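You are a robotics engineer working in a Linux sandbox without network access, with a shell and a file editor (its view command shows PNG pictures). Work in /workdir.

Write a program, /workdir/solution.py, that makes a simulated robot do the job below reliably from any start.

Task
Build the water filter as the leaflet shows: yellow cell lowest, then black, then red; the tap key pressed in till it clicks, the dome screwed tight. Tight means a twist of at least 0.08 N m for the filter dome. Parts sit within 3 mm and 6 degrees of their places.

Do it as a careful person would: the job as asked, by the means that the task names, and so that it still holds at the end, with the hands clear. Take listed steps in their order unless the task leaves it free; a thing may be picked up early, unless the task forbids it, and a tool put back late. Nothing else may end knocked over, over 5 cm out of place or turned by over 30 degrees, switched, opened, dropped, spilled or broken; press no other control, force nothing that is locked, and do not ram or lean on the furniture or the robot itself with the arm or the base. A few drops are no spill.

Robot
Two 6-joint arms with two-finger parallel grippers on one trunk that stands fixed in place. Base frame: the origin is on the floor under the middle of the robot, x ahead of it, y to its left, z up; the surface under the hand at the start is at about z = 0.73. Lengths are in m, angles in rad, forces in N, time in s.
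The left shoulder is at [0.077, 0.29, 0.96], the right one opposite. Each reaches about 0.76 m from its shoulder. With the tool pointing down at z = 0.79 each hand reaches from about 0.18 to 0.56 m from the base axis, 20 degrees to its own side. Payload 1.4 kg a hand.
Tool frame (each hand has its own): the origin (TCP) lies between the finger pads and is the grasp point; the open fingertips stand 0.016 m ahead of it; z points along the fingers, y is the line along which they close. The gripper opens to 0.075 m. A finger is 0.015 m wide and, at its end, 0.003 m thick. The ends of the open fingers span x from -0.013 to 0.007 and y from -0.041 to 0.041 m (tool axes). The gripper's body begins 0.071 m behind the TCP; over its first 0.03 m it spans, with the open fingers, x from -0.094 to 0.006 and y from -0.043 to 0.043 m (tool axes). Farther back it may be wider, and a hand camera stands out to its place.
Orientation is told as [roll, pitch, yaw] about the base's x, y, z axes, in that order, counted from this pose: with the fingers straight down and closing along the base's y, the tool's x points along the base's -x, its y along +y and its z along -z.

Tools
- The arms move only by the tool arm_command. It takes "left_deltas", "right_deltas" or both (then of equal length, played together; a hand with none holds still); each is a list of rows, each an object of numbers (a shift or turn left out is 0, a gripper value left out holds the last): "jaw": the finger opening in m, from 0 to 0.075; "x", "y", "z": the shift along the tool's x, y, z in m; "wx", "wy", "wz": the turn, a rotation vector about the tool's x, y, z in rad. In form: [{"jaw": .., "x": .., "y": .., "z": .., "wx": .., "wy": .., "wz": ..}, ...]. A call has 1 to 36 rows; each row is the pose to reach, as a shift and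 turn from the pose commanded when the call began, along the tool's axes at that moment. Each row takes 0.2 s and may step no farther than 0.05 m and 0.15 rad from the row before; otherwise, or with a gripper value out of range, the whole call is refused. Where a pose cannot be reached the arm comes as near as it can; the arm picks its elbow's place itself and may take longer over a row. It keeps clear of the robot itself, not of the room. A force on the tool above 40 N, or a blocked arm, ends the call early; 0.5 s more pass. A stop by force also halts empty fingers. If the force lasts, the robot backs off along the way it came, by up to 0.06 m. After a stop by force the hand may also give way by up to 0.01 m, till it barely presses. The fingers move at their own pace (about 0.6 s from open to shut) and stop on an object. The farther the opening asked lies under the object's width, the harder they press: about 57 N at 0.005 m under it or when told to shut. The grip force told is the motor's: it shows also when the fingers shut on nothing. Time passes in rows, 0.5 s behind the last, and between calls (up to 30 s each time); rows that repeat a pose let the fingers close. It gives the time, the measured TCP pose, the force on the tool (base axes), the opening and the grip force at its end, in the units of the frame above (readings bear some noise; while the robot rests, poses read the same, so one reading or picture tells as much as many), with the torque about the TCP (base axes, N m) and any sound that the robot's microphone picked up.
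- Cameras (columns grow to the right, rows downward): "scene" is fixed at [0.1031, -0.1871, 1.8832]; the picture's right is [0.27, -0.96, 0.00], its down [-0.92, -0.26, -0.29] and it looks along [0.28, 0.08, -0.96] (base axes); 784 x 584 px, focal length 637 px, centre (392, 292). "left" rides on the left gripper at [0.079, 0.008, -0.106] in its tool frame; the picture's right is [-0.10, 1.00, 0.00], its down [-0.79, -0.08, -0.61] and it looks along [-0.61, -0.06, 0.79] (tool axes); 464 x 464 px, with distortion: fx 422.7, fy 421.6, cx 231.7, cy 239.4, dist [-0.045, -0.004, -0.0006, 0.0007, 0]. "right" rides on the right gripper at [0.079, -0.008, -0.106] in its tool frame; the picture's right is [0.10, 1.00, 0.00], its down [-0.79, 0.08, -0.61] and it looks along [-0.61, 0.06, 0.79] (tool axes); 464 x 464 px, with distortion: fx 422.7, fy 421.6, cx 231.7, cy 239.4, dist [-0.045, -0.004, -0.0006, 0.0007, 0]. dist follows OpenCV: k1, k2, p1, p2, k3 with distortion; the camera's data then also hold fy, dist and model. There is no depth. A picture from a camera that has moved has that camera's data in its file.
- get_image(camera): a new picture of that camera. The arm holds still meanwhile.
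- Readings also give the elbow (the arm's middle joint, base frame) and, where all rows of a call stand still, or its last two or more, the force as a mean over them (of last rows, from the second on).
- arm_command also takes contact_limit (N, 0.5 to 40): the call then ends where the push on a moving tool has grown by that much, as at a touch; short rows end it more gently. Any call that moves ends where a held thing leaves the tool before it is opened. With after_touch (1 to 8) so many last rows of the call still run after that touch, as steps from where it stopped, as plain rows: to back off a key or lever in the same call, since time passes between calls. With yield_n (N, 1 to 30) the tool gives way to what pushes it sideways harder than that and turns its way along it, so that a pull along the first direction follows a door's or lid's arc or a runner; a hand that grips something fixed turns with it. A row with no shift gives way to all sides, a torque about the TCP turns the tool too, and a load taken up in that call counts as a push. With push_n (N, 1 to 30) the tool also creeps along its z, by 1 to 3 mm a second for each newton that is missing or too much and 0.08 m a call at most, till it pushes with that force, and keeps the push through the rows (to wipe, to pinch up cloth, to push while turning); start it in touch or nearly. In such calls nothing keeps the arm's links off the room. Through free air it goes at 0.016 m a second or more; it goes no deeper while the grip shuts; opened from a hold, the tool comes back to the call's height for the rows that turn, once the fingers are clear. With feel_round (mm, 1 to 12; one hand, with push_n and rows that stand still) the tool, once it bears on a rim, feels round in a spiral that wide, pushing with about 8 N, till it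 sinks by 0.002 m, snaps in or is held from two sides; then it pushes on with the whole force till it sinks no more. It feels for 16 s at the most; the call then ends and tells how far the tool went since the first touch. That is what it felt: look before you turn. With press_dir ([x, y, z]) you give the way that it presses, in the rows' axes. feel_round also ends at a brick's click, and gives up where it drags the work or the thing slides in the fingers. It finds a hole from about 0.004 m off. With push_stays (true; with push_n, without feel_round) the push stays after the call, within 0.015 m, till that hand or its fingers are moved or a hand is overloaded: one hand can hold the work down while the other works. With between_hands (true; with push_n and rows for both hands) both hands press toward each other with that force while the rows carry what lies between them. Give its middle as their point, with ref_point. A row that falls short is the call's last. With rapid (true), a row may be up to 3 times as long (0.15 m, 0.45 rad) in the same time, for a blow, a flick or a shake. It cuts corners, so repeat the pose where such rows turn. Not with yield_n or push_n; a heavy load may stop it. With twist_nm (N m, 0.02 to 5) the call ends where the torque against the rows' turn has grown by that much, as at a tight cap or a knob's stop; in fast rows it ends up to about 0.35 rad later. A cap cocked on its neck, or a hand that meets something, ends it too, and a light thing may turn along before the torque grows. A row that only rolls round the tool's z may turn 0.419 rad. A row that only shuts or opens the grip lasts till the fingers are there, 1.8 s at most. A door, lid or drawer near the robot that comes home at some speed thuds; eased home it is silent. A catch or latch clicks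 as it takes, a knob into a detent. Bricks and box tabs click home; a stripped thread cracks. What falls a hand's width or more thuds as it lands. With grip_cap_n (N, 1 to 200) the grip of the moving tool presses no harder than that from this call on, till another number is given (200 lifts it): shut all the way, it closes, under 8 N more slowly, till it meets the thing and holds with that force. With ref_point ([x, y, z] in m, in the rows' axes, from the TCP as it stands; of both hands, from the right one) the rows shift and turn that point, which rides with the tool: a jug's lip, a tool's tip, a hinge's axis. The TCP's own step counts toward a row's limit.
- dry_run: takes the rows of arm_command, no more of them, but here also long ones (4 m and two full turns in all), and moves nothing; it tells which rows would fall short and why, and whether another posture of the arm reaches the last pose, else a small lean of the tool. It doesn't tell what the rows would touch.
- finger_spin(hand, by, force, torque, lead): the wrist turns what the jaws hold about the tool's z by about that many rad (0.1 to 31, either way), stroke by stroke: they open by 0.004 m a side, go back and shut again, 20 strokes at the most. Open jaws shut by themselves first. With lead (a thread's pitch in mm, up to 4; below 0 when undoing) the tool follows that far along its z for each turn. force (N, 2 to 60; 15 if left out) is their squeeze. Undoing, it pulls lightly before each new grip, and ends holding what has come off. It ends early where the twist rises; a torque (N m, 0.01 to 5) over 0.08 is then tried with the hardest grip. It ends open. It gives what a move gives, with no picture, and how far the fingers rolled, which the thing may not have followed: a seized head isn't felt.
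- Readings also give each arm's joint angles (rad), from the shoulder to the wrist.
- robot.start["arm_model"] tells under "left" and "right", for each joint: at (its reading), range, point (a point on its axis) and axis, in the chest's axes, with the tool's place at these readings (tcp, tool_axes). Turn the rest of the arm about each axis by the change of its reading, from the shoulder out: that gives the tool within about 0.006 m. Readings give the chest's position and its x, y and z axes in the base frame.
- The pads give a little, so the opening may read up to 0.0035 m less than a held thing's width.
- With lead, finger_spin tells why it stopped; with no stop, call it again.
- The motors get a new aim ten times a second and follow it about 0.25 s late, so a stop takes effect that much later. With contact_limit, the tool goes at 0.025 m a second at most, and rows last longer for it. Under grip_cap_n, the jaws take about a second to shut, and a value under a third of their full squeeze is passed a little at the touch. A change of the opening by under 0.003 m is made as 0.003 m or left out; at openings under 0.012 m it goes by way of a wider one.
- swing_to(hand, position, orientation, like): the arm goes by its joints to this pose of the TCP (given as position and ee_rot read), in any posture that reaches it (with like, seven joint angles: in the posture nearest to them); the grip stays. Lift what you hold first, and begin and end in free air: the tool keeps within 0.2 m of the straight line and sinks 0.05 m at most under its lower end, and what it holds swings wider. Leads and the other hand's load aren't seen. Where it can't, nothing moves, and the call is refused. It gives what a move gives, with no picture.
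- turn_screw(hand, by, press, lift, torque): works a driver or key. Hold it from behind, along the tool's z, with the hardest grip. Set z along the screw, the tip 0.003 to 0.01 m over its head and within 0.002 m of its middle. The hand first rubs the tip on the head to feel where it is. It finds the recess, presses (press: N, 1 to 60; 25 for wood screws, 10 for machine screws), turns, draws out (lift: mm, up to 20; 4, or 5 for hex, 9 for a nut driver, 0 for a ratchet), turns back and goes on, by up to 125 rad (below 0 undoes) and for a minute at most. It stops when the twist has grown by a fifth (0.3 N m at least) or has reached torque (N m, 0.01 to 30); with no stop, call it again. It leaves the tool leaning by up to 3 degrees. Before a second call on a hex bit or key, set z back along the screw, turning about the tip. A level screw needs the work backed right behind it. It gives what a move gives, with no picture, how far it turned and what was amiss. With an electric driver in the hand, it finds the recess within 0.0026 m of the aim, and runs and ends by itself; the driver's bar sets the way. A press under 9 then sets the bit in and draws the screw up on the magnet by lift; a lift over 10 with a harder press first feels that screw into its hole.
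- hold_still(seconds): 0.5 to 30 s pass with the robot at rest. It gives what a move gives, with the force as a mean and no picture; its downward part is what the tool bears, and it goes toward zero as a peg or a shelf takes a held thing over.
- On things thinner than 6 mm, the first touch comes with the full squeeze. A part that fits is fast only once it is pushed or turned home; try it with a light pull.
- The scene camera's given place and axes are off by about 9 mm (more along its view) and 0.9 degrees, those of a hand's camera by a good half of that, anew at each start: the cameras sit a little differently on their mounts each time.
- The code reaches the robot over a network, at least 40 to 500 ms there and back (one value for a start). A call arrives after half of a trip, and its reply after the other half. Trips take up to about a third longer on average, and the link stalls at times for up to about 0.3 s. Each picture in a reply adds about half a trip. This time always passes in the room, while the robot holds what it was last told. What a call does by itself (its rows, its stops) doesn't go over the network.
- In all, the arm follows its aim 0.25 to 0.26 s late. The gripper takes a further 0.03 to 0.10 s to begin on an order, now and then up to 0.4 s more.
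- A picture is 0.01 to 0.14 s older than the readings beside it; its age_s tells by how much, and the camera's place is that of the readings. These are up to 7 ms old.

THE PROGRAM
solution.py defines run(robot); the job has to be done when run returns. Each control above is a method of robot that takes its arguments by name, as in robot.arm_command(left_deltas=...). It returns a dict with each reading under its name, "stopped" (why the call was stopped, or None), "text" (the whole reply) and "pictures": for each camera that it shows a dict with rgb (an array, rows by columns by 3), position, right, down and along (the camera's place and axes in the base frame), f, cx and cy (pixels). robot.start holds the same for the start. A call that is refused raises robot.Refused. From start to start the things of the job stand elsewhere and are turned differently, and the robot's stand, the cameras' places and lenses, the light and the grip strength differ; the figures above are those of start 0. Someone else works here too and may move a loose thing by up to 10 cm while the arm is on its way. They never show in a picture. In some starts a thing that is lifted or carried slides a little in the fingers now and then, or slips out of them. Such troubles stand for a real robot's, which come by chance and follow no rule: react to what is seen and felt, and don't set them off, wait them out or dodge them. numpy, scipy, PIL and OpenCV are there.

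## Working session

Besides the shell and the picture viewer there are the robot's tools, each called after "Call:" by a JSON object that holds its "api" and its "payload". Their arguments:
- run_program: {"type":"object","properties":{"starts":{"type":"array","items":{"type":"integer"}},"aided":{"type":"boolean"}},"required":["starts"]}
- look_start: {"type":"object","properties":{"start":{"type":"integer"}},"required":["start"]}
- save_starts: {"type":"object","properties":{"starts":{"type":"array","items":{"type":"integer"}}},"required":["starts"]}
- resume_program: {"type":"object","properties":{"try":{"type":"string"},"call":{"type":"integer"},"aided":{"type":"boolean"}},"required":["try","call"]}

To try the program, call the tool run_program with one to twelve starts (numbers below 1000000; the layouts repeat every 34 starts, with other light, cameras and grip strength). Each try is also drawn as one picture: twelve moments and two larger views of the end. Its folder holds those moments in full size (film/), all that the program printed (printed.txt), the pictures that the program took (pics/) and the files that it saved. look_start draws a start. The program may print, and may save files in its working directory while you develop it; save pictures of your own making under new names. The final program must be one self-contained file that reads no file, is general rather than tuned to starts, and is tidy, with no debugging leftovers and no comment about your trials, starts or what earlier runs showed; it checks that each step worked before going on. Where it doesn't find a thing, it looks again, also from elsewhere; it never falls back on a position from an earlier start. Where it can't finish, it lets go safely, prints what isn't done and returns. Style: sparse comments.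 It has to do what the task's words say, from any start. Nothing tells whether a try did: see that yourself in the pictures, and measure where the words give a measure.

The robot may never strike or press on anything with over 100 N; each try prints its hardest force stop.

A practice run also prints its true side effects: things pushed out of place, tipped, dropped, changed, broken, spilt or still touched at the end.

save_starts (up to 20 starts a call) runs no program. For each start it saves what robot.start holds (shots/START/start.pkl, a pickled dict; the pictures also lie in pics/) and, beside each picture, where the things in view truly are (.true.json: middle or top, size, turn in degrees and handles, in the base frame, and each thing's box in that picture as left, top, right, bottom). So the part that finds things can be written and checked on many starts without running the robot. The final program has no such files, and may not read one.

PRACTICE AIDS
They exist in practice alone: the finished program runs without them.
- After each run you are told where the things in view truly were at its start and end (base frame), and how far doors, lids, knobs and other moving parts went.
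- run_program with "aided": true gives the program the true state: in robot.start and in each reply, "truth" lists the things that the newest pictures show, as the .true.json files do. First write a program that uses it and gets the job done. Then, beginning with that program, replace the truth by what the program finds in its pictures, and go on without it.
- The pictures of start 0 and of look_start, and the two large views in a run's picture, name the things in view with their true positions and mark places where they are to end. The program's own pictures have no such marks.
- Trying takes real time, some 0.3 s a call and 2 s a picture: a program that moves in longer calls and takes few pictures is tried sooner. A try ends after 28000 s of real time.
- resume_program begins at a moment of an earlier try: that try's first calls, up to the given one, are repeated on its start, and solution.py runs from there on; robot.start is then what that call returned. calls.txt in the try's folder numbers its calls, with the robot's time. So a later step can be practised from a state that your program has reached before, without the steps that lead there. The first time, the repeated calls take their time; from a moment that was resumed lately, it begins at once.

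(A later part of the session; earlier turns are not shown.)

```bash
cd /workdir; cat dev/p4.py dev/p5.py
```

```text
# ---------------------------------------------------------------- moving the arms

JOINTS = [0, 1, 3, 4, 5, 6]


def between(A, B, stride, swing):
    """Poses on the straight way from A to B, without A."""
    d = gap(B, A)
    n = max(1, math.ceil(norm(d[:3]) / stride), math.ceil(norm(d[3:]) / swing))
    return [nudged(A, d * i / n) for i in range(1, n + 1)]


class Arm(Linkage):
    """Drives one arm's soft joints to true poses, making up for their friction."""

    STIFFNESS = np.array([80, 80, 80, 12, 12, 12])
    FRICTION = np.array([5, 9, 6, 7, 7, 6]) * 1e-3
    FINE = np.array([0.6, 0.6, 0.6, 1.2, 1.2, 2]) * 1e-3

    def __init__(self, robot, side):
        super().__init__(side)
        self.robot = robot
        self.q, self.way, self.drive, self.offset = None, np.zeros(6), np.zeros(6), np.zeros(3)
        self.held, self.grip, self.jaw, self.other, self.heard = None, 0, WIDE, None, ""
        self.read(robot.start)
        self.command = self.nominal(self.q)

    def read(self, reply):
        q = np.array(reply[self.side + "_joint angles"])[JOINTS]
        if self.q is not None:
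            self.way = np.clip(self.way + (q - self.q) / 0.003, -1, 1)
        self.q, self.opening, self.twist = q, reply[self.side + "_grip_width"], reply[self.side + "_ft_torque"][2]

    @property
    def pose(self):
        return self.tool(self.q, self.way)

    def jacobian(self, q):
        links = self.links(q)
        P, A = self.joint_lines(links)
        return np.vstack([np.cross(A, (links[5] @ self.rest)[:3, 3] - P).T, A.T])

    def strain(self):
        """How far the joints lie behind their command."""
        q = self.solve_nominal(self.command)
        return np.zeros(6) if q is None else q - self.q

    def wrench(self):
        """The force and torque with which the tool presses, from the joints' strain."""
        scale = 1 / (self.STIFFNESS * self.FRICTION)
        J = self.jacobian(self.q).T * scale[:, None]
        torque = self.STIFFNESS * self.strain()
        return np.linalg.solve(J.T @ J + np.diag([1e-3] * 3 + [4] * 3), J.T @ (torque * scale))

    def send(self, commands, **options):
        """Plays joint commands, a row each. Tells why the arm stopped short, if it did."""
        poses = []
        for T in self.nominal(np.clip(commands, self.LOW, self.HIGH)):
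            poses += between(poses[-1] if poses else self.command, T, 0.048, 0.145)
        while poses:
            batch, poses = poses[:36], poses[36:]
            steps = [gap(inverse(self.command) @ T, np.eye(4)).tolist() for T in batch]
            rows = [dict(zip(("x", "y", "z", "wx", "wy", "wz"), step), jaw=self.jaw) for step in steps]
            try:
                reply = self.robot.arm_command(**{self.side + "_deltas": rows}, **options)
            except self.robot.Refused as refusal:
                raise Failed(f"a move was refused ({refusal})") from refusal
            self.read(reply)
            self.other.read(reply)
            self.heard += reply["text"]
            stopped = reply["stopped"] or "out of reach" in reply["text"]
            self.command = self.nominal(self.q) if stopped else batch[-1]
            if stopped:
                self.drive[:] = 0
            for arm in (self, self.other):
                if arm.held and (arm.opening < arm.grip / 2 or arm is self and "left the tool" in reply["text"]):
                    lost, arm.held = arm.held, None
                    raise Dropped(lost.name, (arm.pose @ lost.pose)[:3, 3])
            if stopped:
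                return stopped
        return None

    def follow(self, postures, push=np.zeros(6), **options):
        """Moves the joints through the postures, pressing with a force and torque (or one for each posture)."""
        commands, mark = [], self.q.copy()
        for q, load in zip(postures, np.broadcast_to(push, (len(postures), 6))):
            turned = abs(q - mark) > self.FINE
            self.drive = np.where(turned, np.sign(q - mark), self.drive)
            mark = np.where(turned, q, mark)
            commands.append(q + self.drive * self.FRICTION + self.jacobian(q).T @ load / self.STIFFNESS)
        return self.send(commands, **options)

    def line(self, *poses, stride=0.02, swing=0.1):
        """Postures on the straight ways from the present pose through the given ones."""
        corners = [self.pose] + [shifted(T, self.offset) for T in poses]
        postures = [self.solve(T, -0.01) for A, B in itertools.pairwise(corners) for T in between(A, B, stride, swing)]
        if any(q is None for q in postures):
            raise Unreachable
        return postures

    def glide(self, *poses, stride=0.02):
        if self.follow(self.line(*poses, stride=stride)):
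            raise Failed("the arm met something")

    def settle(self, T, back=Z, within=1.2 * MM):
        """Brings the free tool to T, with fresh run-ups from the direction back where one move isn't exact enough."""
        self.glide(shifted(T, 0.008 * back), shifted(T, 0.002 * back), T, stride=0.008)
        for leniency in (1, 1.1, 1.3, 1.6, 2):
            miss = gap(T, self.pose)[:3]
            if norm(miss) < within * leniency:
                break
            self.offset = np.clip(self.offset + 0.45 * miss, -0.006, 0.006)
            self.glide(*(shifted(T, away * back) for away in (0.01, 0.01, 0.002, 0)), stride=0.005)

    def set_jaw(self, opening, rows=3, **options):
        self.jaw = float(np.clip(opening, 0, WIDE))
        return self.send([self.q] * rows, **options)


class Body:
    """Balls that cover an arm, for keeping it clear of things."""

    LINKS = [(1, 0.08, 1.06, 0.04), (1, 0.08, 1.15, 0.04), (1, 0.08, 1.224, 0.05), (2, 0.13, 1.284, 0.045),
             (2, 0.2, 1.284, 0.035), (2, 0.26, 1.284, 0.035), (2, 0.325, 1.284, 0.043), (3, 0.365, 1.265, 0.04),
             (3, 0.385, 1.21, 0.04), (4, 0.325, 1.21, 0.042), (5, 0.325, 1.165, 0.036)]
    WRIST = 9
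    HAND = [(x, y, -87, 17) for x in (-79, -56, -33, -10) for y in (-36, -12, 12, 36)] + \
           [(x, 0, -122, 11) for x in (0, 20, 40, 60)] + [(86, 0, -115, 20)]
    FINGER = [(4.5, 1.4, 14.8, 1.5), (-4, 1.4, 14.8, 1.5), (4, 2.2, 8, 2.2), (-9, 2.2, 8, 2.2), (3.5, 2.8, 0, 2.8),
              (-16, 2.8, 0, 2.8), (2.5, 3.8, -11, 3.8), (-11, 3.8, -11, 3.8), (-24, 3.8, -11, 3.8)] + \
             [(6 - r - share * width, r + 0.5, z, r) for z, r, width in ((-22, 6, 33), (-35, 8.5, 40), (-50, 11.5, 48), (-64, 12, 74))
              for share in (0, 0.5, 1)]

    def __init__(self, arm, opening, held=None):
        self.arm = arm
        links = np.array(self.LINKS)
        self.link, self.on_link = links[:, 0].astype(int), np.c_[links[:, 1], np.full(len(links), 0.3 * arm.sign), links[:, 2]]
        finger = np.array(self.FINGER)
        balls = [np.array(self.HAND) * MM] + [np.c_[c, finger[:, 3]] * MM for c in on_fingers(finger[:, :3], opening)]
        if held:
            balls.append(np.c_[apply(held.pose, held.shape.corners), np.full(len(held.shape.corners), 2 * MM)])
        self.on_tool = np.vstack(balls)[:, :3]
        self.radii = np.r_[links[:, 3], np.vstack(balls)[:, 3]]
        self.tips = np.r_[np.zeros(len(links), bool), self.on_tool[:, 2] > -0.04]

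    def centres(self, postures):
        arm = self.arm
        links = arm.shoulder() @ arm.links(postures + arm.slip(arm.weight(postures[len(postures) // 2]), 0))
        carriers, tool = links[:, self.link], links[:, 5] @ arm.rest
        on_link = (carriers[..., :3, :3] @ self.on_link[..., None])[..., 0] + carriers[..., :3, 3]
        return np.concatenate([on_link, self.on_tool @ tool[:, :3, :3].transpose(0, 2, 1) + tool[:, None, :3, 3]], 1)


class Room:
    """What one arm has to keep clear of: the furniture, the parts and the other arm.

    The fingertips need only a fifth of the margin from the parts named in snug, and then from the board.
    A wary arm also stays higher than the parts whose places aren't known.
    """

    def __init__(self, world, arm, opening=None, held=None, ignore=(), snug=(), alone=False, wary=False):
        self.arm, self.body = arm, Body(arm, max(arm.opening, arm.jaw) if opening is None else opening, held)
        self.things = [thing for thing in world.things.values() if thing.name not in ignore]
        self.middle, self.snug = world.middle, snug
        known = [*world.things, *(a.held.name for a in world.arms if a.held)]
        self.level = BOARD + wary * max([shape.height for name, shape in SHAPES.items() if name not in known], default=0)
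        other = Body(arm.other, arm.other.opening, arm.other.held)
        self.others = None if alone else (other.centres(arm.other.q[None])[0], other.radii)

    def clearance(self, postures):
        centres, radii = self.body.centres(np.array(postures)), self.body.radii
        radii, slack = (np.broadcast_to(a, centres.shape[:2]) for a in (radii, 1 + 4 * self.body.tips * bool(self.snug)))
        x, y, z = np.moveaxis(centres, -1, 0)
        ahead, aside = x - self.middle[0], y - self.middle[1]
        board = np.maximum.reduce([z - self.level, abs(aside) - 0.432, abs(ahead + 0.02) - 0.182])
        back_lip = np.maximum.reduce([abs(ahead - 0.154) - 0.008, z - 0.755, abs(aside) - 0.432])
        leaflet = np.maximum((0.16 + (z - TABLE) * 0.45 - ahead) * 0.9, aside + 0.08)
        towel = np.maximum(aside + 0.6, z - 0.82)
        own_stand = np.maximum(x - 0.19, z - 0.9)
        own_trunk = np.maximum(x - 0.1, abs(y) - 0.15)
        free = np.minimum((np.minimum.reduce([z - TABLE, board, back_lip, leaflet]) - radii) * slack,
                          np.minimum.reduce([towel, own_stand, own_trunk, 0.485 - aside, 0.32 - ahead]) - radii)
        for thing in self.things:
            near = norm(centres - thing.middle) < thing.shape.radius + thing.shape.height / 2 + radii + 0.03
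            apart = thing.shape.distance(apply(inverse(thing.pose), centres[near])) - radii[near]
            free[near] = np.minimum(free[near], apart * (slack[near] if thing.name in self.snug else 1))
        wrist_over_shoulder = norm(centres[:, Body.WRIST, :2] - self.arm.pivots[0, :2]) - 0.06
        free = np.minimum(free.min(1), wrist_over_shoulder)
        if self.others is not None:
            points, sizes = self.others
            close = norm(np.clip(points, centres.min((0, 1)), centres.max((0, 1))) - points) < 0.13
            if close.any():
                apart = cdist(centres.reshape(-1, 3), points[close]) - sizes[close]
                free = np.minimum(free, (apart.min(1).reshape(len(free), -1) - radii).min(1) - 0.012)
        return free

    def route(self, goal, margin, rng):
        """A short chain of postures to the goal that keeps the margin, or as much of it as its ends do."""
        lengths = np.array([0.4, 0.45, 0.35, 0.2, 0.2, 0.08])
        nodes = np.array([self.arm.q, goal])
        ends = np.minimum(self.clearance(nodes) - 1.5 * MM, margin)

        def passable(a, b):
            q = np.linspace(a, b, 2 + int(norm((b - a) * lengths) / 0.008))
            needed = np.minimum((ends + 0.2 * norm((q[:, None] - nodes[:2]) * lengths)).min(1), margin)
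            return (self.clearance(q[::3]) >= needed[::3]).all() and (self.clearance(q) >= needed).all()

        if passable(*nodes):
            return list(nodes)
        for T in map(self.arm.tool, nodes):
            ways_out = [self.arm.solve(shifted(T, unit(way) * length))
                        for way in (Z, -T[:3, 2], Z - X, 0.3 * Z - X) for length in (0.03, 0.07, 0.13)]
            nodes = np.vstack([nodes, *(q for q in ways_out if q is not None)])
        cost, checked, seeds = np.zeros((0, 0)), set(), nodes
        for spread in (0.15, 0.25, 0.15, 0.35, 0.25, 0.5, 0.7):
            a, b = seeds[rng.integers(len(seeds), size=(2, 70))]
            more = a + rng.uniform(0, 0.6, (70, 1)) * (b - a) + rng.normal(size=(70, 6)) * spread * [0.6, 1, 1, 1, 0.6, 0.6]
            more = np.clip(more + [0, -0.6 * spread, 0, 0, 0, 0], self.arm.LOW + 0.1, self.arm.HIGH - 0.1)
            nodes = np.vstack([nodes, more[self.clearance(more) > margin]])
            before, cost = cost, cdist(nodes * lengths, nodes * lengths) ** (1 + spread) + 0.02
            cost[:len(before), :len(before)] *= before > 0
            for _ in range(120):
                towards_goal = dijkstra(cost, indices=1, return_predecessors=True)[1]
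                chain = [0]
                while towards_goal[chain[-1]] >= 0:
                    chain.append(towards_goal[chain[-1]])
                if chain[-1] != 1:
                    break
                for i, j in itertools.pairwise(chain):
                    if (i, j) not in checked and not passable(nodes[i], nodes[j]):
                        cost[i, j] = cost[j, i] = 0
                        break
                    checked.add((i, j))
                else:
                    return list(nodes[chain])
        if margin > 0.008:
            return self.route(goal, margin / 2, rng)
        raise Failed("no free way for the arm")


def paced(arm, chain):
    """Postures along a chain, a row apart, that ease off towards its end."""
    fine = np.vstack([np.linspace(a, b, 25)[1:] for a, b in itertools.pairwise(chain)])
    fine = np.vstack([chain[0], fine])
    T = arm.nominal(fine)
    turned = Rotation.from_matrix(T[1:, :3, :3] @ T[:-1, :3, :3].transpose(0, 2, 1)).magnitude()
    rows = np.maximum.reduce([norm(np.diff(T[:, :3, 3], axis=0)) / 0.04, turned / 0.13, abs(np.diff(fine, axis=0)).max(1) / 0.16])
    along = np.r_[0, np.cumsum(rows)]
    marks = np.linspace(0, along[-1], math.ceil(along[-1]) + 1)
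    marks = np.r_[marks[1:-1], along[-1] - min(0.25, along[-1] / 4), along[-1]]
    return list(np.array([np.interp(marks, along, column) for column in fine.T]).T)


# ---------------------------------------------------------------- looking and reaching

class Rig:
    """Both arms and their cameras, with what is known of the room."""

    def __init__(self, robot):
        self.robot, self.rng = robot, np.random.default_rng(0)
        self.left, self.right = self.arms = [Arm(robot, side) for side in ("left", "right")]
        self.left.other, self.right.other = self.right, self.left
        scene = robot.start["pictures"]["scene"]
        u, _, v = np.linalg.svd(np.c_[scene["right"], scene["down"], scene["along"]])
        self.world = World(self.arms, pose(scene["position"], u @ v))
        self.things = self.world.things
        self.margin, self.whim, self.built = 0.03, 0, []
        self.let_go_at = self.first_shot = None
        self.parking = {arm: self.out_of_view(arm) for arm in self.arms}

    def out_of_view(self, arm):
        """A posture on the arm's own side in which it hides little of the work top from the scene camera."""
        ready = np.array([0, -0.15, 1.85, 1.35, math.pi / 2, 0])
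        postures = ready + self.rng.uniform([-0.9, -0.9, -0.8, -0.8, 0, 0], [0.1, 0.2, 0.9, 0.1, 0, 0], (500, 6))
        room = self.room(arm, alone=True)
        x, _, z = room.body.centres(postures)[:, Body.WRIST].T
        postures = postures[(room.clearance(postures) > 0.04) & (x > 0.15) & (abs(z - 1.29) < 0.15)]
        eye = self.world.scene[:3, 3]
        rays = unit(np.array(list(itertools.product(np.arange(0.26, 0.68, 0.05), np.arange(-0.44, 0.5, 0.05), [0.77]))) - eye)
        balls = room.body.centres(postures) - eye
        hidden = ((balls ** 2).sum(2)[..., None] - (balls @ rays.T) ** 2 < (room.body.radii[:, None] + 0.02) ** 2).any(1)
        return postures[np.argmin(hidden.mean(1) + 0.025 * norm(postures - ready))]

    def room(self, arm, **options):
        return Room(self.world, arm, **{"held": arm.held, **options})

    def travel(self, arm, goal, **options):
        """Takes a free way to a posture. Fingers that are to open wait with it while they are near something."""
        if goal is None:
            raise Unreachable
        room = self.room(arm, **options)
        postures = paced(arm, room.route(goal, self.margin, self.rng))
        legs = [(arm.jaw, postures)]
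        if arm.jaw > arm.opening + 3 * MM and (cramped := (room.clearance([arm.q, *postures]) > 0.01).argmax()):
            legs = [(arm.opening, postures[:cramped]), (arm.jaw, postures[cramped:] + [goal] * 2)]
        for jaw, leg in legs:
            arm.jaw = jaw
            if arm.follow(leg):
                raise Failed("the arm was stopped on its way")
        arm.offset = np.zeros(3)

    def park(self, arm):
        if abs(self.parking[arm] - arm.q).max() > 0.1:
            self.travel(arm, self.parking[arm], wary=True)

    def snap(self, arm=None):
        """A new picture from an arm's camera or the scene camera, with the fingers masked."""
        name = arm.side if arm else "scene"
        picture = self.robot.get_image(camera=name)["pictures"][name]
        view = View(arm, arm.q.copy(), arm.way.copy()) if arm else View()
        shot = Shot(picture, self.world.camera(view)[0])
        if arm:
            if arm.opening > 0.06 and not arm.held and self.world.finger_sightings(arm) < 4:
                self.world.see_fingers(shot, view, arm.opening)
            shot.mask_fingers(shot.camera @ inverse(arm.mount()), arm.opening)
        for other in self.arms:
            if other is not arm:
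                body = Body(other, other.opening)
                shot.mask_balls(body.centres(other.q[None])[0][~body.tips], body.radii[~body.tips])
                if shot.depth(other.pose[:3, 3]) > 0.1:
                    shot.mask_fingers(other.pose, other.opening, own=False)
        return shot, view

    def observe(self, arm=None, skip=()):
        shot, view = self.snap(arm)
        return shot, view, self.world.recognise_all(shot, view, skip)

    def view(self, arm, point, distances, liking, count=500, margin=0.02):
        """Moves a free hand to the best-liked posture from which its camera sees the point beside the fingertips."""
        sight = unit(arm.camera_rest[:3, :3] @ [0, -0.2, 1])
        azimuth = math.atan2(point[1] - 0.3 * arm.sign, point[0] - 0.06)
        arm.jaw, options = WIDE, []
        for _ in range(count):
            R = aim(azimuth + self.rng.uniform(-1.5, 1.5), self.rng.uniform(-0.6, 0.8)) @ turn(X * self.rng.uniform(-0.3, 0.3))
            T = pose(point - R @ (arm.camera_rest[:3, 3] + sight * self.rng.uniform(*distances)), R)
            if (q := arm.solve(T, 0.15)) is not None:
                options.append((liking(q, apply(T, arm.camera_rest[:3, 3])) - 0.3 * norm(q - arm.q), q))
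        if options:
            free = self.room(arm, wary=True).clearance([q for _, q in options]) > max(self.margin + 0.005, margin)
            options = sorted(itertools.compress(options, free), key=lambda option: -option[0])
        for _, q in options[:12:4]:
            with contextlib.suppress(Failed):
                return self.travel(arm, q, wary=True)
        raise Failed("no place to look from")

    def survey(self):
        """Finds the parts, and calibrates each arm by seeing them from several postures."""
        for arm in self.arms:
            self.park(arm)
        self.world.discover(*self.snap())
        for arm in self.arms:
            visited = []

            def novelty(q, eye):
                return min([norm((q - other) * [0.5, 0.5, 0.5, 1, 1, 1]) for other in visited], default=0)

            for offset in (0.3, 0.33, 0.18, 0.18, 0.02, 0.02, 0.0):
                shot, view, _ = self.observe(arm)
                self.world.discover(shot, view)
                visited.append(arm.q)
                point = np.r_[self.world.middle + [-0.04, offset * arm.sign], 0.78]
                with contextlib.suppress(Failed):
                    self.view(arm, point, (0.25, 0.38), novelty, 300)
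            self.observe(arm)
            self.park(arm)
        self.margin = 0.015
        for name in SHAPES:
            if name not in self.things or not self.things[name].close_looks:
                if not self.locate(name) and name == "tank":
                    raise Failed("the tank was not found")

    def review(self):
        """Checks in a scene picture that the loose parts are where they were, and finds those that aren't."""
        for arm in self.arms:
            self.park(arm)
        shot, view, matches = self.observe()
        lost = {name: self.things.pop(name) for name, thing in list(self.things.items())
                if name not in [*matches, "tank", *self.built] and shot.in_view(thing.shape, thing.pose) > 0.5}
        self.world.discover(shot, view)
        for name, thing in lost.items():
            thing.close_looks = 0
            self.things.setdefault(name, thing)
        return shot, view, matches

    def look_at(self, point, unlike=None, steep=0.8):
        """Brings a free hand's camera close to a point, if need be so that it sees it along another line of sight."""
        screens = [(t.shape, t.pose) for t in self.things.values() if norm(t.middle - point) > 0.01]
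        around = point + 0.018 * np.array([X, -X, Y, -Y]) + 0.005 * Z

        def liking(q, eye):
            sight = unit(point - eye)
            return (4 * min(-sight[2] - steep, 0) + 5 * unhidden(around, eye, screens).mean()
                    + (0 if unlike is None else 4 * min(norm(sight - unlike), 0.7)))

        for arm in sorted((a for a in self.arms if not a.held), key=lambda a: -a.sign * point[1]):
            with contextlib.suppress(Failed):
                self.park(arm.other)
                self.view(arm, point, (0.19, 0.28), liking)
                return arm
        raise Failed("no place to look from")

    def watch(self, arm, point):
        """Brings the free arm's camera to where it sees a point from the side, past the other arm."""
        body = Body(arm.other, arm.other.opening)
        balls = body.centres(arm.other.q[None])[0][~body.tips]

        def liking(q, eye):
            past = (cdist(np.linspace(eye, point, 12), balls) - body.radii[~body.tips]).min()
            return 40 * min(past, 0.05) - 3 * abs(unit(eye - point)[2] - 0.45)

        self.view(arm, point, (0.26, 0.34), liking, 900, 0.045)

    def inspect(self, name, place):
        """Looks closely for a part around a place, however it lies, till a look from another side bears it out."""
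        self.things.pop(name, None)
        sight = None
        for _ in range(4):
            shot, view, matches = self.observe(self.look_at(place, sight))
            seen = matches.get(name)
            if seen and seen.edges > 0.75:
                return True
            rival, anyhow = self.world.search(shot, view, name, place)
            if seen and seen.quality > rival.quality - 0.04:
                return True
            if convincing(rival):
                self.world.adopt(shot, view, name, rival, anyhow)
                place = self.things[name].middle
            elif name not in self.things:
                break
            sight = unit(place - shot.camera[:3, 3])
        self.things.pop(name, None)
        return False

    def locate(self, name, hint=None):
        """A loose part as seen from close by; looks wider and wider while it isn't found."""
        shot, _, _ = self.review()
        self.first_shot = self.first_shot or shot
        if name in self.things and self.things[name].close_looks:
            return self.things[name]
        places = [self.things[name].middle] if name in self.things else []
        for place in shot.changes(self.first_shot, SHAPES[name]):
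            if self.world.on_top(place) and all(norm(place - other) > 0.06 for other in places):
                places.append(place)
        centre = np.r_[(self.world.middle if hint is None else hint)[:2], BOARD]
        grid = [np.r_[self.world.middle + [ahead, aside], BOARD]
                for ahead in (-0.14, 0.02, 0.16) for aside in (-0.46, -0.3, -0.14, 0, 0.16, 0.32)]
        for place in [*places[:3], centre, *sorted(grid, key=lambda spot: norm(spot - centre))]:
            with contextlib.suppress(Failed):
                if self.inspect(name, place):
                    return self.things[name]
        return None
```

```bash
cd /workdir; cat dev/p6.py
```

```text
# ---------------------------------------------------------------- how the parts are held and joined

class Joint:
    """How a part is held and where it goes, in millimetres.

    The fingers close at the height grip, aside from the axis, where the part has that width. Its bottom meets
    its base at mouth above the board, sits at seat, and comes straight down by lift; the last of the way, home,
    takes pressing or screwing. Where it misses, its edge (of that radius) is dipped in at a lean.
    """

    def __init__(self, base, grip, width, mouth, seat, lift, radius, lean, aside=0, home=0):
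        self.base, self.lean = base, lean
        self.grip, self.width, self.mouth, self.seat, self.lift, self.radius, self.aside, self.home = \
            np.array([grip, width, mouth, seat, lift, radius, aside, home]) * MM


STEPS = {
    "key": Joint("tank", 31, 7.6, 57.5, 42, 45, 6.6, 0.25, home=6),
    "case": Joint("tank", 39, 14, 25.5, 22, 125, 27.3, 0.05),
    "deck": Joint("tank", 22.5, 50, 125, 117, 35, 66, 0.05),
    "sleeve": Joint("deck", 61.5, 49, 143.5, 91.2, 75, 20.6, 0.11),
    "yellow": Joint("sleeve", 16, 33, 156.2, 96, 38, 16.5, 0.13),
    "black": Joint("sleeve", 16, 33, 156.2, 116, 38, 16.5, 0.13),
    "red": Joint("sleeve", 16, 33, 156.2, 136, 38, 16.5, 0.13),
    "dome": Joint("deck", 17, 58, 156.2, 136.2, 60, 24.6, -0.09, home=6.3),
    "ring": Joint("deck", 67, 3.5, 137.5, 129.8, 85, 70, 0.05, aside=68.2),
    "lid": Joint("ring", 30, 25, 214.8, 206.8, 35, 66, 0.05),
}
SPARE_GRIPS = {"case": (10, 54.6), "sleeve": (25, 41.2), "dome": (28, 57)}  # height and width
TIGHT = 0.08
SUNK = ("yellow", "black")
WATCHED = ("deck", "ring", "lid")
TAP = np.array([-0.1, 0, 0])
SPINS = [pose(R=turn(Z * a * math.pi / 12)) for a in range(24)]
FINGERTIPS = np.array([[5.5, 0, 16], [-5, 0, 16], [-15.8, 0, 3.8]]) * MM


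class Hold:
    """A way to hold a part: fingers turned by R close on its point centre, where it has that width."""

    def __init__(self, centre, R, width, awkward):
        self.hand = pose(centre - R @ [-MM, 0, 11 * MM], R)
        self.width, self.awkward = width, awkward
        self.opening = min(width + (0.024 if width > 0.02 else 0.018), WIDE)

    def narrowed(self):
        hold = copy.copy(self)
        hold.opening, hold.awkward = self.width + 0.011, self.awkward + 0.5
        return hold


def holds(name, pitches=np.arange(0, 0.8, 0.125)):
    joint = STEPS[name]
    return [Hold(Z * joint.grip + Y * aside, aim(math.pi / 2 * (name == "key"), pitch), joint.width, 0.6 * abs(pitch))
            for pitch in pitches for aside in {joint.aside, -joint.aside}]


def stem_holds(leans=(0, 0.2, 0.4, 0.6)):
    """Holds across the key's stem, which leave its paddle free for the other hand."""
    return [Hold(Z * (6 if flip > 0 else 3.5) * MM,
                 turn(Z * roll) @ turn(-Y * (lean + 0.4 * (flip < 0))) @ np.array([[0, 0, 1], [0, -flip, 0], [flip, 0, 0]]),
                 0.014, 0.8 * abs(roll) + 0.3 * abs(lean) + 0.2 * (flip < 0))
            for flip, lean, roll in itertools.product((1, -1), leans, (0, -0.2, 0.2, -0.4, 0.4))]


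def odd_holds(name):
    """Holds from all sides for a part that has toppled; where it can, they leave its proper hold free."""
    if name == "key":
        return stem_holds(np.arange(-1, 1.1, 0.25))
    pitches = np.arange(-15, 17) * math.pi / 16
    if name not in SPARE_GRIPS:
        return holds(name, pitches)
    height, width = np.array(SPARE_GRIPS[name]) * MM
    return [Hold(Z * height, aim(0, pitch), width, 0) for pitch in pitches]


def twins(name):
    """The turns that leave a part looking the same."""
    if name == "key":
        return SPINS[::12]
    return SPINS + [S @ pose(Z * 0.02, turn(X * math.pi)) for S in SPINS if name in CELLS]


def upward(hand):
    """The steepest way up that lies between the fingers."""
    return unit(Z - hand[:3, 1] * hand[2, 1])


def entry(name, hand):
    """How far a part goes into its mouth before it is let go; hand is the tool's pose in the part's frame."""
    joint = STEPS[name]
    if name in CELLS:
        return apply(hand, FINGERTIPS)[:, 2].min() - 1.5 * MM
    return joint.mouth - joint.seat - joint.home


class Handler(Rig):
    """Picks parts up and puts them down."""

    SNUG = np.diag(np.array([0.8 * MM, 0.3 * MM, 0.8 * MM, 0.008, 0.02, 0.008]) ** 2)
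    LOOSE = np.diag(np.array([4 * MM, 0.4 * MM, 4 * MM, 0.015, 0.04, 0.015]) ** 2)

    def rate(self, arm, hands, rise, **room):
        """How well the arm can come down by rise to each of the tool poses; minus infinity where it can't."""
        ways = {}
        for i, T in enumerate(hands):
            if T[2, 2] < 0.2 and (low := arm.solve(T, 0.06)) is not None:
                if (high := arm.solve(shifted(T, upward(T) * rise), 0.06)) is not None:
                    ways[i] = [low, (low + high) / 2, high]
        rates = np.full(len(hands), -np.inf)
        if ways:
            q = np.array(list(ways.values()))
            free = self.room(arm, alone=True, held=None, **room).clearance(q.reshape(-1, 6)).reshape(-1, 3).min(1)
            leeway = np.minimum(q - arm.LOW, arm.HIGH - q).min((1, 2))
            ease = (np.minimum(free / 0.015, 1) + 0.7 * np.minimum(leeway / 0.35, 1) + 0.6 * np.minimum(q[:, 0, 2] - 1.1, 0)
                    - 0.15 * abs(q[:, 0, 4] - math.pi / 2) - 0.08 * abs(q[:, 0, 5]))
            rates[list(ways)] = np.where(free > 2 * MM, ease + self.rng.normal(0, self.whim, len(ease)), -np.inf)
        return rates

    def standoff(self, name):
        return SHAPES[name].height - STEPS[name].grip + 0.035

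    def picks(self, thing, options):
        """The ways to pick a thing up with one of the holds, the best first: rating, arm, hold and twin."""
        found, turns = [], twins(thing.name)
        for arm, roomy in itertools.product(self.arms, options):
            for hold in (roomy, roomy.narrowed()):
                rates = self.rate(arm, [thing.pose @ S @ hold.hand for S in turns], self.standoff(thing.name),
                                  opening=hold.opening, snug=[thing.name])
                if rates.max() > -np.inf:
                    found.append((rates.max() - hold.awkward, arm, hold, turns[rates.argmax()]))
                    break
        return sorted(found, key=lambda way: -way[0])

    def pick(self, thing, arm, hold, twin):
        name = thing.name
        self.park(arm.other)
        arm.jaw = hold.opening
        hand = thing.pose @ twin @ hold.hand
        self.travel(arm, arm.solve(shifted(hand, upward(hand) * self.standoff(name)), 0))
        shot, _, matches = self.observe(arm)
        thing.close_looks = 0
        if name not in matches and shot.in_view(thing.shape, thing.pose) > 0.4:
            raise Failed(f"the {name} is not where it was")
        hand = thing.pose @ twin @ hold.hand
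        arm.settle(hand, upward(hand), 1.8 * MM)
        self.grasp(arm, name, hold, thing.pose @ twin)
        del self.things[name]
        arm.glide(shifted(hand, 0.03 * Z), stride=0.012)

    def pinch(self, arm, name, hold):
        arm.set_jaw(0, 5)
        if abs(arm.opening + 1.2 * MM - hold.width) > 2.8 * MM:
            arm.set_jaw(hold.opening)
            raise Failed(f"the {name} did not come to lie well in the fingers")

    def grasp(self, arm, name, hold, T):
        """Closes the fingers on a part that has the pose T, which centres it and squares it between them."""
        self.pinch(arm, name, hold)
        planned = inverse(hold.hand)
        miss = gap(inverse(arm.pose) @ T, planned)
        arm.held, arm.grip = Thing(name, nudged(planned, miss * [1, 0, 1, 0, 1, 0]), self.SNUG), arm.opening

    def gauge(self, arm, *others):
        """Measures the held part, which may have slid, and what is around it: by its own camera and the others'."""
        held, hand = arm.held, arm.pose
        shot, view = self.snap(arm)
        self.world.screen(shot)
        L, pads = both(hand[:3, :3]) @ lever(held.assumed[:3, 3] - 0.01 * Z), pose(0.01 * Z)
        snug, loose = L @ self.SNUG @ L.T, L @ self.LOOSE @ L.T
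        noise = np.diag(World.FIT_NOISE ** 2) * 4
        swings = [pads @ pose(R=turn(Y * angle)) @ inverse(pads) for angle in np.linspace(-0.3, 0.3, 9)]
        stayed = shot.find(held.shape, [hand @ held.assumed], 2 * snug + noise)
        moved = shot.find(held.shape, [hand @ swing @ held.assumed for swing in swings], loose + noise, len(swings))
        if slid := (convincing(moved) and moved.shown > 0.3 and moved.edges > stayed.edges + 0.08
                    and norm(apply(inverse(hand) @ moved.pose @ inverse(held.assumed), 0.01 * Z) - 0.01 * Z) < 0.015):
            held.assumed = inverse(hand) @ moved.pose
        part = Thing(held.name, hand @ held.assumed, snug if convincing(stayed) and not slid else loose)
        self.things[held.name] = part
        self.world.recognise_all(shot, view)
        for other in others:
            self.observe(other)
        del self.things[held.name]
        held.pose = inverse(arm.pose) @ part.pose
        if part.close_looks > 1:
            held.assumed = held.pose
        return part.close_looks

    def release(self, arm, rise):
        held, arm.held = arm.held, None
        T = arm.pose @ held.pose
        self.let_go_at = T[:3, 3]
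        arm.set_jaw(arm.grip + (0.007 if held.name == "key" else 0.014), 4)
        self.things[held.name] = Thing(held.name, T, doubt_of(2 * MM, 3 * MM, 0.04, 0.04))
        self.back_off(arm, rise)

    def back_off(self, arm, rise):
        """Raises the hand by as much of rise as it can reach."""
        hand = arm.pose
        for share in (1, 0.7, 0.4, 0.2):
            with contextlib.suppress(Unreachable):
                arm.glide(shifted(hand, upward(hand) * rise * share), stride=0.012)
                return

    def roominess(self, name, spots):
        """The gap that a part on each of the spots has to the other parts and to the board's edges."""
        ahead, aside = (spots - self.world.middle).T
        gaps = [norm(spots - t.middle[:2]) - (t.shape.radius + t.shape.girth) / 2
                for t in self.things.values() if t.name != name]
        return np.min([*gaps, ahead + 0.185, 0.14 - ahead, 0.42 - abs(aside)], 0) - SHAPES[name].radius

    def free_spots(self, name, arm):
        """Roomy places on the board that suit the arm, the best first."""
        grid = self.world.middle + list(itertools.product(np.arange(-0.16, 0.11, 0.025), np.arange(-0.38, 0.39, 0.025)))
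        room = self.roominess(name, grid)
        worth = np.minimum(room, 0.06) - 0.12 * norm(grid - [0.4, 0.24 * arm.sign])
        spots = []
        for i in np.argsort(-worth):
            if room[i] > 0.008 and all(norm(grid[i] - spot) > 0.06 for spot in spots):
                spots.append(grid[i])
        return spots[:5]

    def landing(self, arm, name, hand, opening):
        """The best way to put a part down on the board, held at hand: its rating and the part's pose."""
        best = (-np.inf, None)
        for rank, spot in enumerate(self.free_spots(name, arm)):
            for tilt in 0, -0.3, 0.3, -0.6, 0.6, -1.57, 1.57, -2.3, 2.3, math.pi:
                R = turn(Y * tilt) @ (LYING_KEY if name == "key" else np.eye(3))
                poses = [resting(SHAPES[name], spot, S[:3, :3] @ R) for S in SPINS]
                rates = self.rate(arm, [T @ hand for T in poses], 0.04, opening=opening, ignore=[name], snug=[name])
                rates = rates - 0.1 * rank - 1.5 * abs(tilt)
                if name == "key":
                    rates = rates + [T[:2, 2] @ unit([0.06, 0.3 * arm.sign] - spot) for T in poses]
                best = max(best, (rates.max(), poses[rates.argmax()]), key=lambda way: way[0])
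                if rates.max() > 1:
                    return best
        return best

    def put_down(self, arm):
        name, hand = arm.held.name, inverse(arm.held.pose)
        rating, T = self.landing(arm, name, hand, arm.grip + 0.014)
        if rating == -np.inf:
            raise Failed(f"there is no place to put the {name} down")
        self.travel(arm, arm.solve(shifted(T @ hand, 0.04 * Z), 0))
        self.gauge(arm)
        arm.follow(arm.line(T @ inverse(arm.held.pose), stride=0.008))
        arm.follow([arm.q] * 3, np.r_[-1.5 * Z, 0, 0, 0])
        self.release(arm, self.standoff(name))

    def relocate(self, thing):
        """Sets a part that can't be taken to its seat as it lies onto a better place, and more upright."""
        name = thing.name
        ways = [(rating + self.landing(arm, name, hold.hand, hold.width + 0.014)[0], arm, hold, twin)
                for rating, arm, hold, twin in self.picks(thing, odd_holds(name))[:12]]
        rating, arm, hold, twin = max(ways, key=lambda way: way[0], default=[-np.inf] * 4)
        if rating == -np.inf:
            return self.shove(thing)
        self.pick(thing, arm, hold, twin)
        self.put_down(arm)

    def shove(self, thing):
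        """Pushes a part that can't be grasped where it lies towards more room, with shut fingers."""
        name, hull, best = thing.name, apply(thing.pose, thing.shape.hull), (-np.inf, None, None)
        bottom, top = hull[:, 2].min(), hull[:, 2].max()
        for arm in self.arms if bottom < BOARD + 0.007 else ():
            beside, past = (self.room(arm, opening=0, alone=True, snug=[name], ignore=i) for i in ((), [name]))
            for yaw, spin, heading in self.rng.uniform(-math.pi, math.pi, (5000, 3)):
                R, way = aim(yaw, self.rng.uniform(0, 1.2)) @ turn(Z * spin), turn(Z * heading) @ X
                now, soon, then = self.roominess(name, (thing.middle + np.outer([0, 0.015, 0.05], way))[:, :2])
                if soon < now - MM or then < now + 5 * MM:
                    continue
                tip = thing.middle + way * (((hull - thing.middle) @ way).min() - 0.01)
                tip[2] = self.rng.uniform(bottom + 0.005, min(top - 0.004, bottom + 0.02))
                start = pose(tip - 0.016 * R[:, 2], R)
                hands = [shifted(start, step) for step in (0.04 * unit(Z - R[:, 2]), 0, 0.03 * way, 0.06 * way)]
                if all(q is not None for q in [arm.solve(T, 0.08) for T in hands[::-1]]):
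                    postures = [arm.solve(T) for T in hands]
                    if (free := min(beside.clearance(postures[:2]).min(), past.clearance(postures[2:]).min())) > 4 * MM:
                        best = max(best, (min(then, 0.04) + 2 * min(free, 0.012), arm, hands), key=lambda way: way[0])
        _, arm, hands = best
        if not arm:
            raise Failed(f"the {name} lies where it can't be taken")
        self.park(arm.other)
        arm.set_jaw(0, 4)
        self.travel(arm, arm.solve(hands[0], 0))
        self.observe(arm)
        arm.settle(hands[1], unit((hands[0] - hands[1])[:3, 3]), 2 * MM)
        del self.things[name]
        self.let_go_at = thing.middle
        arm.glide(hands[-1], stride=0.006)
        arm.glide(hands[2], shifted(hands[2], (hands[0] - hands[1])[:3, 3]))
```

```bash
cd /workdir; cat dev/p7.py
```

```text
# ---------------------------------------------------------------- building the filter

def pressing(force):
    return np.r_[-force * Z, 0, 0, 0]


class Builder(Handler):
    """Does the leaflet's steps."""

    def __init__(self, robot):
        super().__init__(robot)
        self.twists = []

    def seat(self, name, height=None):
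        """The part's pose on its base, at its seat's height or another one."""
        base = righted(self.things[STEPS[name].base].pose)
        x, y, _ = apply(base, TAP * (name == "key"))
        return pose([x, y, BOARD + (STEPS[name].seat if height is None else height)], base[:3, :3])

    def renew_stack(self):
        """Lets the next pictures tell afresh where the tank and its parts are, since they may have shifted."""
        T = settled("tank", self.things["tank"].pose)
        tank = self.things["tank"] = Thing("tank", T, doubt_of(2 * MM, 0.3 * MM, 0.004, 0.02))
        for name in self.built:
            self.things[name] = Thing(name, self.seat(name), doubt_of(0.6 * MM, 0.3 * MM, 0.004, 0.05), tank)
        self.world.adjust(1)

    def review(self):
        """Also finds the tank afresh, by the widest of its parts, if it is gone from its place."""
        shot, view, matches = super().review()
        stack = [name for name in ("tank", *self.built) if name in ("tank", *WATCHED)]
        if "tank" in self.things and not matches.keys() & stack:
            top, tank = self.things[stack[-1]], self.things["tank"]
            shot.screens = []
            guesses = [pose(np.r_[spot[:2], top.pose[2, 3]], top.pose[:3, :3]) for spot in self.world.spots(tank.middle, 0.1)]
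            found = shot.find(top.shape, guesses, self.world.seeming_doubt(view, top.pose) + STANDING, 6)
            if convincing(found):
                T = shifted(tank.pose, (found.pose - top.pose)[:3, 3] * [1, 1, 0])
                doubt = doubt_of(3 * MM, 0.3 * MM, 0.004, 0.05)
                yaws = [T @ pose(R=turn(Z * yaw)) for yaw in np.linspace(-0.8, 0.8, 17)]
                turned = shot.find(tank.shape, yaws, doubt, len(yaws))
                self.things["tank"] = Thing("tank", turned.pose if turned.edges else T, doubt)
                self.renew_stack()
        return shot, view, matches

    def rate_puts(self, arm, name, hand, width):
        goal = self.seat(name, STEPS[name].mouth - entry(name, hand))
        turns = twins(name)[:len(SPINS)]
        return self.rate(arm, [goal @ S @ hand for S in turns], STEPS[name].lift, opening=width + 0.006,
                         ignore=[name] + ["tank"] * (name == "key"), snug=["tank", *self.built])

    def fetch(self, thing):
        """Takes a part in a hold in which it can be set in; tells the arm, or None if there's no such hold."""
        name = thing.name
        if tilt_of(thing.pose) > 0.7 and (name == "key" or name in SPARE_GRIPS):
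            return self.fetch_lying(thing)
        ways = []
        for rating, arm, hold, twin in self.picks(thing, holds(name)):
            puts = self.rate_puts(arm, name, hold.hand, hold.width)
            ways.append((0.7 * rating + puts.max() + 0.5 * np.isfinite(puts).mean(), arm, hold, twin))
        rating, arm, hold, twin = max(ways, key=lambda way: way[0], default=[-np.inf] * 4)
        if rating == -np.inf:
            return None
        self.pick(thing, arm, hold, twin)
        return arm

    def meeting(self, giver, name, offered, width, grip):
        """The best pose in which one hand offers a part, held at that width, and the other takes it with the hold grip."""
        taker, options, turns = giver.other, [], twins(name)
        offering = self.room(giver, opening=width, held=None, alone=True)
        taking = self.room(taker, opening=grip.opening, held=None, alone=True)
        for _ in range(2500):
            R = aim(self.rng.uniform(-1.7, 0.3) * giver.sign, self.rng.uniform(0.3, 1.5)) @ turn(Z * self.rng.uniform(-2, 2))
            hand = pose(self.rng.uniform([0.3, -0.16, 0.94], [0.44, 0.16, 1.06]), R)
            if (offer := giver.solve(hand, 0.2)) is None:
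                continue
            for twin in self.rng.permutation(turns)[:6]:
                T = hand @ offered @ twin @ grip.hand
                take, wait = (taker.solve(shifted(T, -back * T[:3, 2]), 0.15) for back in (0, self.standoff(name)))
                if take is not None and wait is not None:
                    a, b = offering.body, taking.body
                    apart = cdist(a.centres(offer[None])[0], b.centres(take[None])[0]) - a.radii[:, None] - b.radii
                    apart[np.ix_(a.tips, b.tips)] += 1 if name == "key" else 0.012
                    free = min(offering.clearance([offer])[0], taking.clearance([take, wait]).min(), 0.04)
                    ease = min(giver.leeway(offer), taker.leeway(take), 0.5)
                    beside_tank = min(norm((hand - self.things["tank"].pose)[:2, 3]), 0.12)
                    if apart.min() > 0.018 and free > 0.015:
                        options.append((min(apart.min(), 0.035) * 40 + free * 20 + ease + beside_tank * 6, hand, twin))
            if len(options) > 60:
                break
        return max(options, key=lambda o: o[0], default=None)

    def fetch_lying(self, thing):
        """Picks up a part that lies on its side or head, and hands it over into its proper hold."""
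        name, grips = thing.name, {}
        for arm in self.arms:
            rated = [(self.rate_puts(arm, name, hold.hand, hold.width).max() - hold.awkward, hold)
                     for hold in holds(name, (0, 0.15, 0.3, 0.45))]
            grips[arm] = max(rated, key=lambda o: o[0])
        for _, giver, hold, twin in self.picks(thing, stem_holds() if name == "key" else odd_holds(name))[:10]:
            rating, grip = grips[giver.other]
            if rating > -np.inf and self.meeting(giver, name, inverse(hold.hand), hold.width, grip):
                self.pick(thing, giver, hold, twin)
                self.hand_over(giver, grip)
                return giver.other
        return None

    def hand_over(self, giver, grip):
        taker, name = giver.other, giver.held.name
        self.gauge(giver)
        if not (meeting := self.meeting(giver, name, giver.held.pose, giver.grip, grip)):
            raise Failed("the hands can't meet")
        _, hand, twin = meeting
        self.travel(giver, giver.solve(hand, 0))

        def before(distance):
            return giver.pose @ giver.held.pose @ twin @ grip.hand @ pose(-Z * distance)

        taker.jaw = min(grip.opening + 0.004, WIDE)
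        self.travel(taker, taker.solve(before(self.standoff(name) + 5 * MM), 0))
        self.gauge(giver, taker)
        taker.glide(before(0.022))
        self.gauge(giver, taker)
        taker.settle(before(0), -before(0)[:3, 2])
        self.grasp(taker, name, grip, giver.pose @ giver.held.pose @ twin)
        giver.held = None
        giver.set_jaw(giver.grip + 0.021, 4)
        giver.glide(giver.pose @ pose(-Z * 0.05))
        giver.set_jaw(WIDE)
        self.gauge(taker, giver)
        self.park(giver)

    def enter(self, arm, mouth, depth, radius, lean, toward):
        """Lowers the held part into its mouth under a light push; tells by how much it stays short of the depth.

        With a lean, its edge dips in first and leads it to the middle before it is righted.
        """
        hand, dip, bias = inverse(arm.held.pose), radius * abs(lean), toward * 2 * MM * bool(lean)
        tilted = pose(mouth[:3, 3], turn(np.cross(Z, toward) * lean) @ mouth[:3, :3])
        arm.settle(shifted(tilted, Z * (dip + 2.5 * MM) - bias) @ hand)
        sunk = min(dip + 2 * MM, depth)
        stages = [(shifted(tilted, -bias), 3, 0, 0),
                  (shifted(tilted, -bias - Z * MM), 2, 0.2, 1.5),
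                  (shifted(tilted, -Z * sunk / 2), 3, 1, 2),
                  (shifted(mouth, -Z * sunk), math.ceil(abs(lean) / 0.025) + 1, 1, 2.5),
                  (shifted(mouth, -Z * depth), 3 + math.ceil(depth / 0.006), 0, 2.5),
                  (shifted(mouth, -Z * depth), 2, 0, 4)]
        if not lean:
            stages = [(shifted(mouth, -Z * sunk), 4, 0, 0), (shifted(mouth, -Z * sunk), 3, 0, 2), *stages[-2:]]
        postures, pushes, A, push = [], [], arm.pose @ arm.held.pose, np.zeros(6)
        for B, rows, sideways, down in stages:
            B, last, push = shifted(B, arm.offset), push, pressing(down) + np.r_[toward * sideways, 0, 0, 0]
            for share in np.arange(1, rows + 1) / rows:
                postures.append(arm.solve(nudged(A, gap(B, A) * share) @ hand, 0))
                pushes.append(last + (push - last) * share)
            A = B
        if any(q is None for q in postures):
            raise Unreachable
        arm.follow(postures, pushes)
        return (arm.pose @ arm.held.pose)[2, 3] - mouth[2, 3] + depth

    def insert(self, arm):
        """Carries the held part to its mouth and sets it in."""
        name = arm.held.name
        joint = STEPS[name]
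        self.gauge(arm)
        rates = self.rate_puts(arm, name, inverse(arm.held.pose), arm.grip)
        if rates.max() == -np.inf:
            raise Failed(f"the {name} can't be set in as it is held")
        twin = twins(name)[rates.argmax()]

        def over(height):
            return self.seat(name, joint.mouth + height) @ twin @ inverse(arm.held.pose)

        def measure(watched):
            """Measures part and mouth together, if need be with the other hand watching. Tells if it sees the tank."""
            watchers = []
            if watched:
                with contextlib.suppress(Failed):
                    self.watch(arm.other, self.seat(name, joint.mouth)[:3, 3])
                    watchers.append(arm.other)
            self.renew_stack()
            self.gauge(arm, *watchers)
            return any(self.things[base].close_looks for base in ("tank", *self.built))

        self.park(arm.other)
        self.travel(arm, arm.solve(over(joint.lift - entry(name, inverse(arm.held.pose))), 0))
        if not measure(name in WATCHED) and not measure(True):
            raise Failed("the tank is not where it was")
        for attempt, angle in enumerate((None, 0, None, math.pi, math.pi / 2, -math.pi / 2)):
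            arm.glide(over(0.012), stride=0.012)
            measure(attempt > 0)
            if attempt > 0:
                self.park(arm.other)
            depth = entry(name, inverse(arm.held.pose))
            toward = turn(Z * (angle or 0)) @ unit(arm.pose[:3, 0] * [1, 1, 0])
            with contextlib.suppress(Unreachable):
                if self.enter(arm, self.seat(name, joint.mouth) @ twin, depth, joint.radius,
                              0 if angle is None else joint.lean, toward) < min(3 * MM, 0.6 * depth):
                    return twin
        arm.glide(over(0.012), stride=0.012)
        raise Failed(f"the {name} does not go in")

    def press_key(self, arm, twin):
        """Pushes the held key harder and harder, till it clicks."""
        arm.heard = ""
        for force in (6, 9, 11, 12.5, 14, 16, 18, 20):
            q = arm.solve(self.seat("key", (arm.pose @ arm.held.pose)[2, 3] - BOARD) @ twin @ inverse(arm.held.pose), 0)
            arm.follow([arm.q if q is None else q] * 3, pressing(force))
            if clicked := "snap" in arm.heard or "click" in arm.heard:
                break
        arm.follow([arm.q] * 2, pressing(2))
        return clicked

    def proud(self, name):
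        """How far a part is seen to stand above its seat."""
        thing = self.things[name]
        return (thing.middle - apply(self.seat(name), thing.shape.middle))[2]

    def sits(self, name):
        thing, seat = self.things[name], self.seat(name)
        aside = norm((thing.middle - apply(seat, thing.shape.middle))[:2])
        askew = abs(thing.pose[:3, 0] @ seat[:3, 1]) if name == "key" else 0
        captive = name in ("red", "dome")
        slack = 2 if captive else 1
        return (aside < 3 * MM * slack and max(tilt_of(thing.pose), askew) < 0.09 * slack
                and self.proud(name) < 2.5 * MM * slack + STEPS[name].home * captive)

    def check(self, name, cameras):
        """Tells by sight whether a part that was let go at its seat sits there. If not, it is noted where it is seen."""
        seat = self.seat(name, STEPS["red"].seat if name in SUNK else None)
        for camera in [*cameras, None, None]:
            self.renew_stack()
            part = self.things[name] = Thing(name, seat, doubt_of(2 * MM, 3 * MM, 0.04, 0.06))
            shot, view, matches = self.observe(camera or self.look_at(part.middle, steep=0.7), skip=SUNK)
            if name in SUNK:
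                if "sleeve" in matches and self.mouth_is_clear(shot):
                    return True
                self.world.recognise(shot, view, part)
                self.world.adjust()
            seen = part.close_looks and self.proud(name) > -3.5 * MM
            if seen and name not in SUNK and self.sits(name):
                return True
        if not seen:
            del self.things[name]
        return False

    def mouth_is_clear(self, shot):
        """Whether the sleeve's bare wall shows inside its mouth, so that no cell is stuck there."""
        mouth = self.seat("red", STEPS["red"].mouth)[:3, 3]
        away = unit((mouth - shot.camera[:3, 3]) * [1, 1, 0])
        ways = np.array([turn(Z * angle) @ away for angle in np.linspace(-0.8, 0.8, 9)])
        pixels = shot.pixels(mouth + np.array([0.012 * ways, -0.021 * ways]))
        inside, flange = np.median(sample(shot.tones, pixels), 1)
        red, green, blue = inside - flange
        return shot.unmasked(pixels).mean() > 0.8 and red - blue < 0.6 and green > -1.55

    def recover(self):
        """Gets both hands empty and clear."""
        for arm in self.arms:
            with contextlib.suppress(Failed):
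                if not arm.held and arm.jaw < 0.02:
                    arm.set_jaw(0.03)
                if self.room(arm, held=None).clearance([arm.q])[0] < 0.06:
                    self.back_off(arm, 0.08)
        for arm in sorted(self.arms, key=lambda a: bool(a.held)):
            with contextlib.suppress(Failed):
                if arm.held:
                    self.put_down(arm)
                self.park(arm)

    def fit(self, name):
        """Sets a part in, wherever it is by now."""
        if not (arm := next((a for a in self.arms if a.held), None)):
            hint, self.let_go_at = self.let_go_at, None
            astray = np.inf if hint is None else norm((hint - self.seat(name)[:3, 3])[:2])
            at_seat = astray < 0.025 and (name not in SUNK or name in self.things)
            if at_seat and self.check(name, []):
                return
            if not (at_seat and name in self.things or self.locate(name, hint)):
                if (astray < 0.06 or name not in SUNK) and self.check(name, []):
                    return
            if not (thing := self.things.get(name)):
                raise Failed(f"the {name} was not found")
            if not (arm := self.fetch(thing)):
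                thing.close_looks = 0
                self.relocate(thing)
                raise Failed(f"the {name} had to be moved first")
        twin = self.insert(arm)
        clicked = name == "key" and self.press_key(arm, twin)
        self.release(arm, STEPS[name].lift)
        if not (self.check(name, [arm.other if name in WATCHED else arm]) or clicked):
            raise Failed(f"the {name} does not sit right")

    def persist(self, action, *arguments):
        """Repeats an action till it works, choosing holds and postures with more variety each time."""
        for self.whim in np.linspace(0, 0.4, 12):
            try:
                return action(*arguments)
            except Failed as trouble:
                print(f"{trouble}; trying again")
                if isinstance(trouble, Dropped):
                    self.let_go_at = trouble.place
                self.recover()
        raise Failed("too many attempts failed")

    def do_step(self, name):
        self.let_go_at = self.first_shot = None
        self.persist(self.fit, name)
        if name == "dome":
            self.persist(self.tighten)
        self.built.append(name)
        self.renew_stack()

    def dome_hand(self, hold, spin):
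        return self.seat("dome", STEPS["dome"].seat + STEPS["dome"].home) @ pose(R=turn(Z * spin)) @ hold.hand

    def widest_arc(self):
        """The arm and hold that can turn the dome farthest at a stroke, and the spins that such a stroke runs through."""
        ways, step = [], 2 * math.pi / len(SPINS)
        for arm, hold in itertools.product(self.arms, holds("dome")):
            hands = [self.dome_hand(hold, i * step) for i in range(len(SPINS))]
            rates = np.tile(self.rate(arm, hands, 0.06, opening=WIDE, snug=["dome"]), 2)
            for first, steps in itertools.product(range(len(SPINS)), range(2, 11)):
                worth = min(rates[first:first + steps + 1].min(), 1.3) + 0.12 * steps - hold.awkward
                ways.append((worth, arm, hold, np.linspace(first + steps, first, 4 * steps + 1) * step))
        worth, *way = max(ways, key=lambda way: way[0])
        if worth == -np.inf:
            raise Failed("the dome can't be turned from anywhere")
        return way

    def stroke(self, arm, hold, spins, push):
        """Turns the dome through the spins, and the open hand back. Tells whether the twist has risen to tight."""
        arm.settle(self.dome_hand(hold, spins[0]))
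        postures = [arm.solve(self.dome_hand(hold, spin), 0) for spin in spins]
        if any(q is None for q in postures):
            raise Unreachable
        self.pinch(arm, "dome", hold)
        for done in range(5, len(postures) + 1, 4):
            stopped = arm.follow(postures[done - 4:done], pressing(push))
            self.twists.append(arm.twist)
            rise = np.array(self.twists[-2:]) - np.median(self.twists[:40])
            if (tight := rise.min() > TIGHT or rise[-1] > 3 * TIGHT) or stopped:
                break
        arm.set_jaw(WIDE, 4)
        arm.follow(postures[:done][::-2])
        return tight

    def tighten(self):
        """Screws the dome down. Pressing on it keeps the loose deck from turning along till the dome is tight."""
        arm, hold, spins = self.widest_arc()
        self.park(arm.other)
        arm.jaw = WIDE
        self.travel(arm, arm.solve(shifted(self.dome_hand(hold, spins[0]), 0.04 * Z), 0))
        tight = False
        for turned in np.arange(0, 24, np.ptp(spins)):
            self.renew_stack()
            dome = self.things["dome"] = Thing("dome", self.seat("dome", self.things["dome"].pose[2, 3] - BOARD),
                                               doubt_of(0.6 * MM, 3 * MM, 0.01, 0.05), self.things["tank"])
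            self.observe(arm)
            down = dome.close_looks and self.proud("dome") < 0.4 * STEPS["dome"].home
            if tight and down:
                return self.back_off(arm, 0.06)
            tight = self.stroke(arm, hold, spins, np.interp(turned, [8, 11, 15, 19], [7, 8.5, 8.5, 11]))
        raise Failed("the dome is not tight yet")

    def build(self):
        self.survey()
        for name in STEPS:
            self.do_step(name)


def run(robot):
    builder = Builder(robot)
    try:
        builder.build()
    except Failed as trouble:
        print(f"Stopped: {trouble}. Not done: {', '.join(name for name in STEPS if name not in builder.built)}.")
    builder.recover()
```

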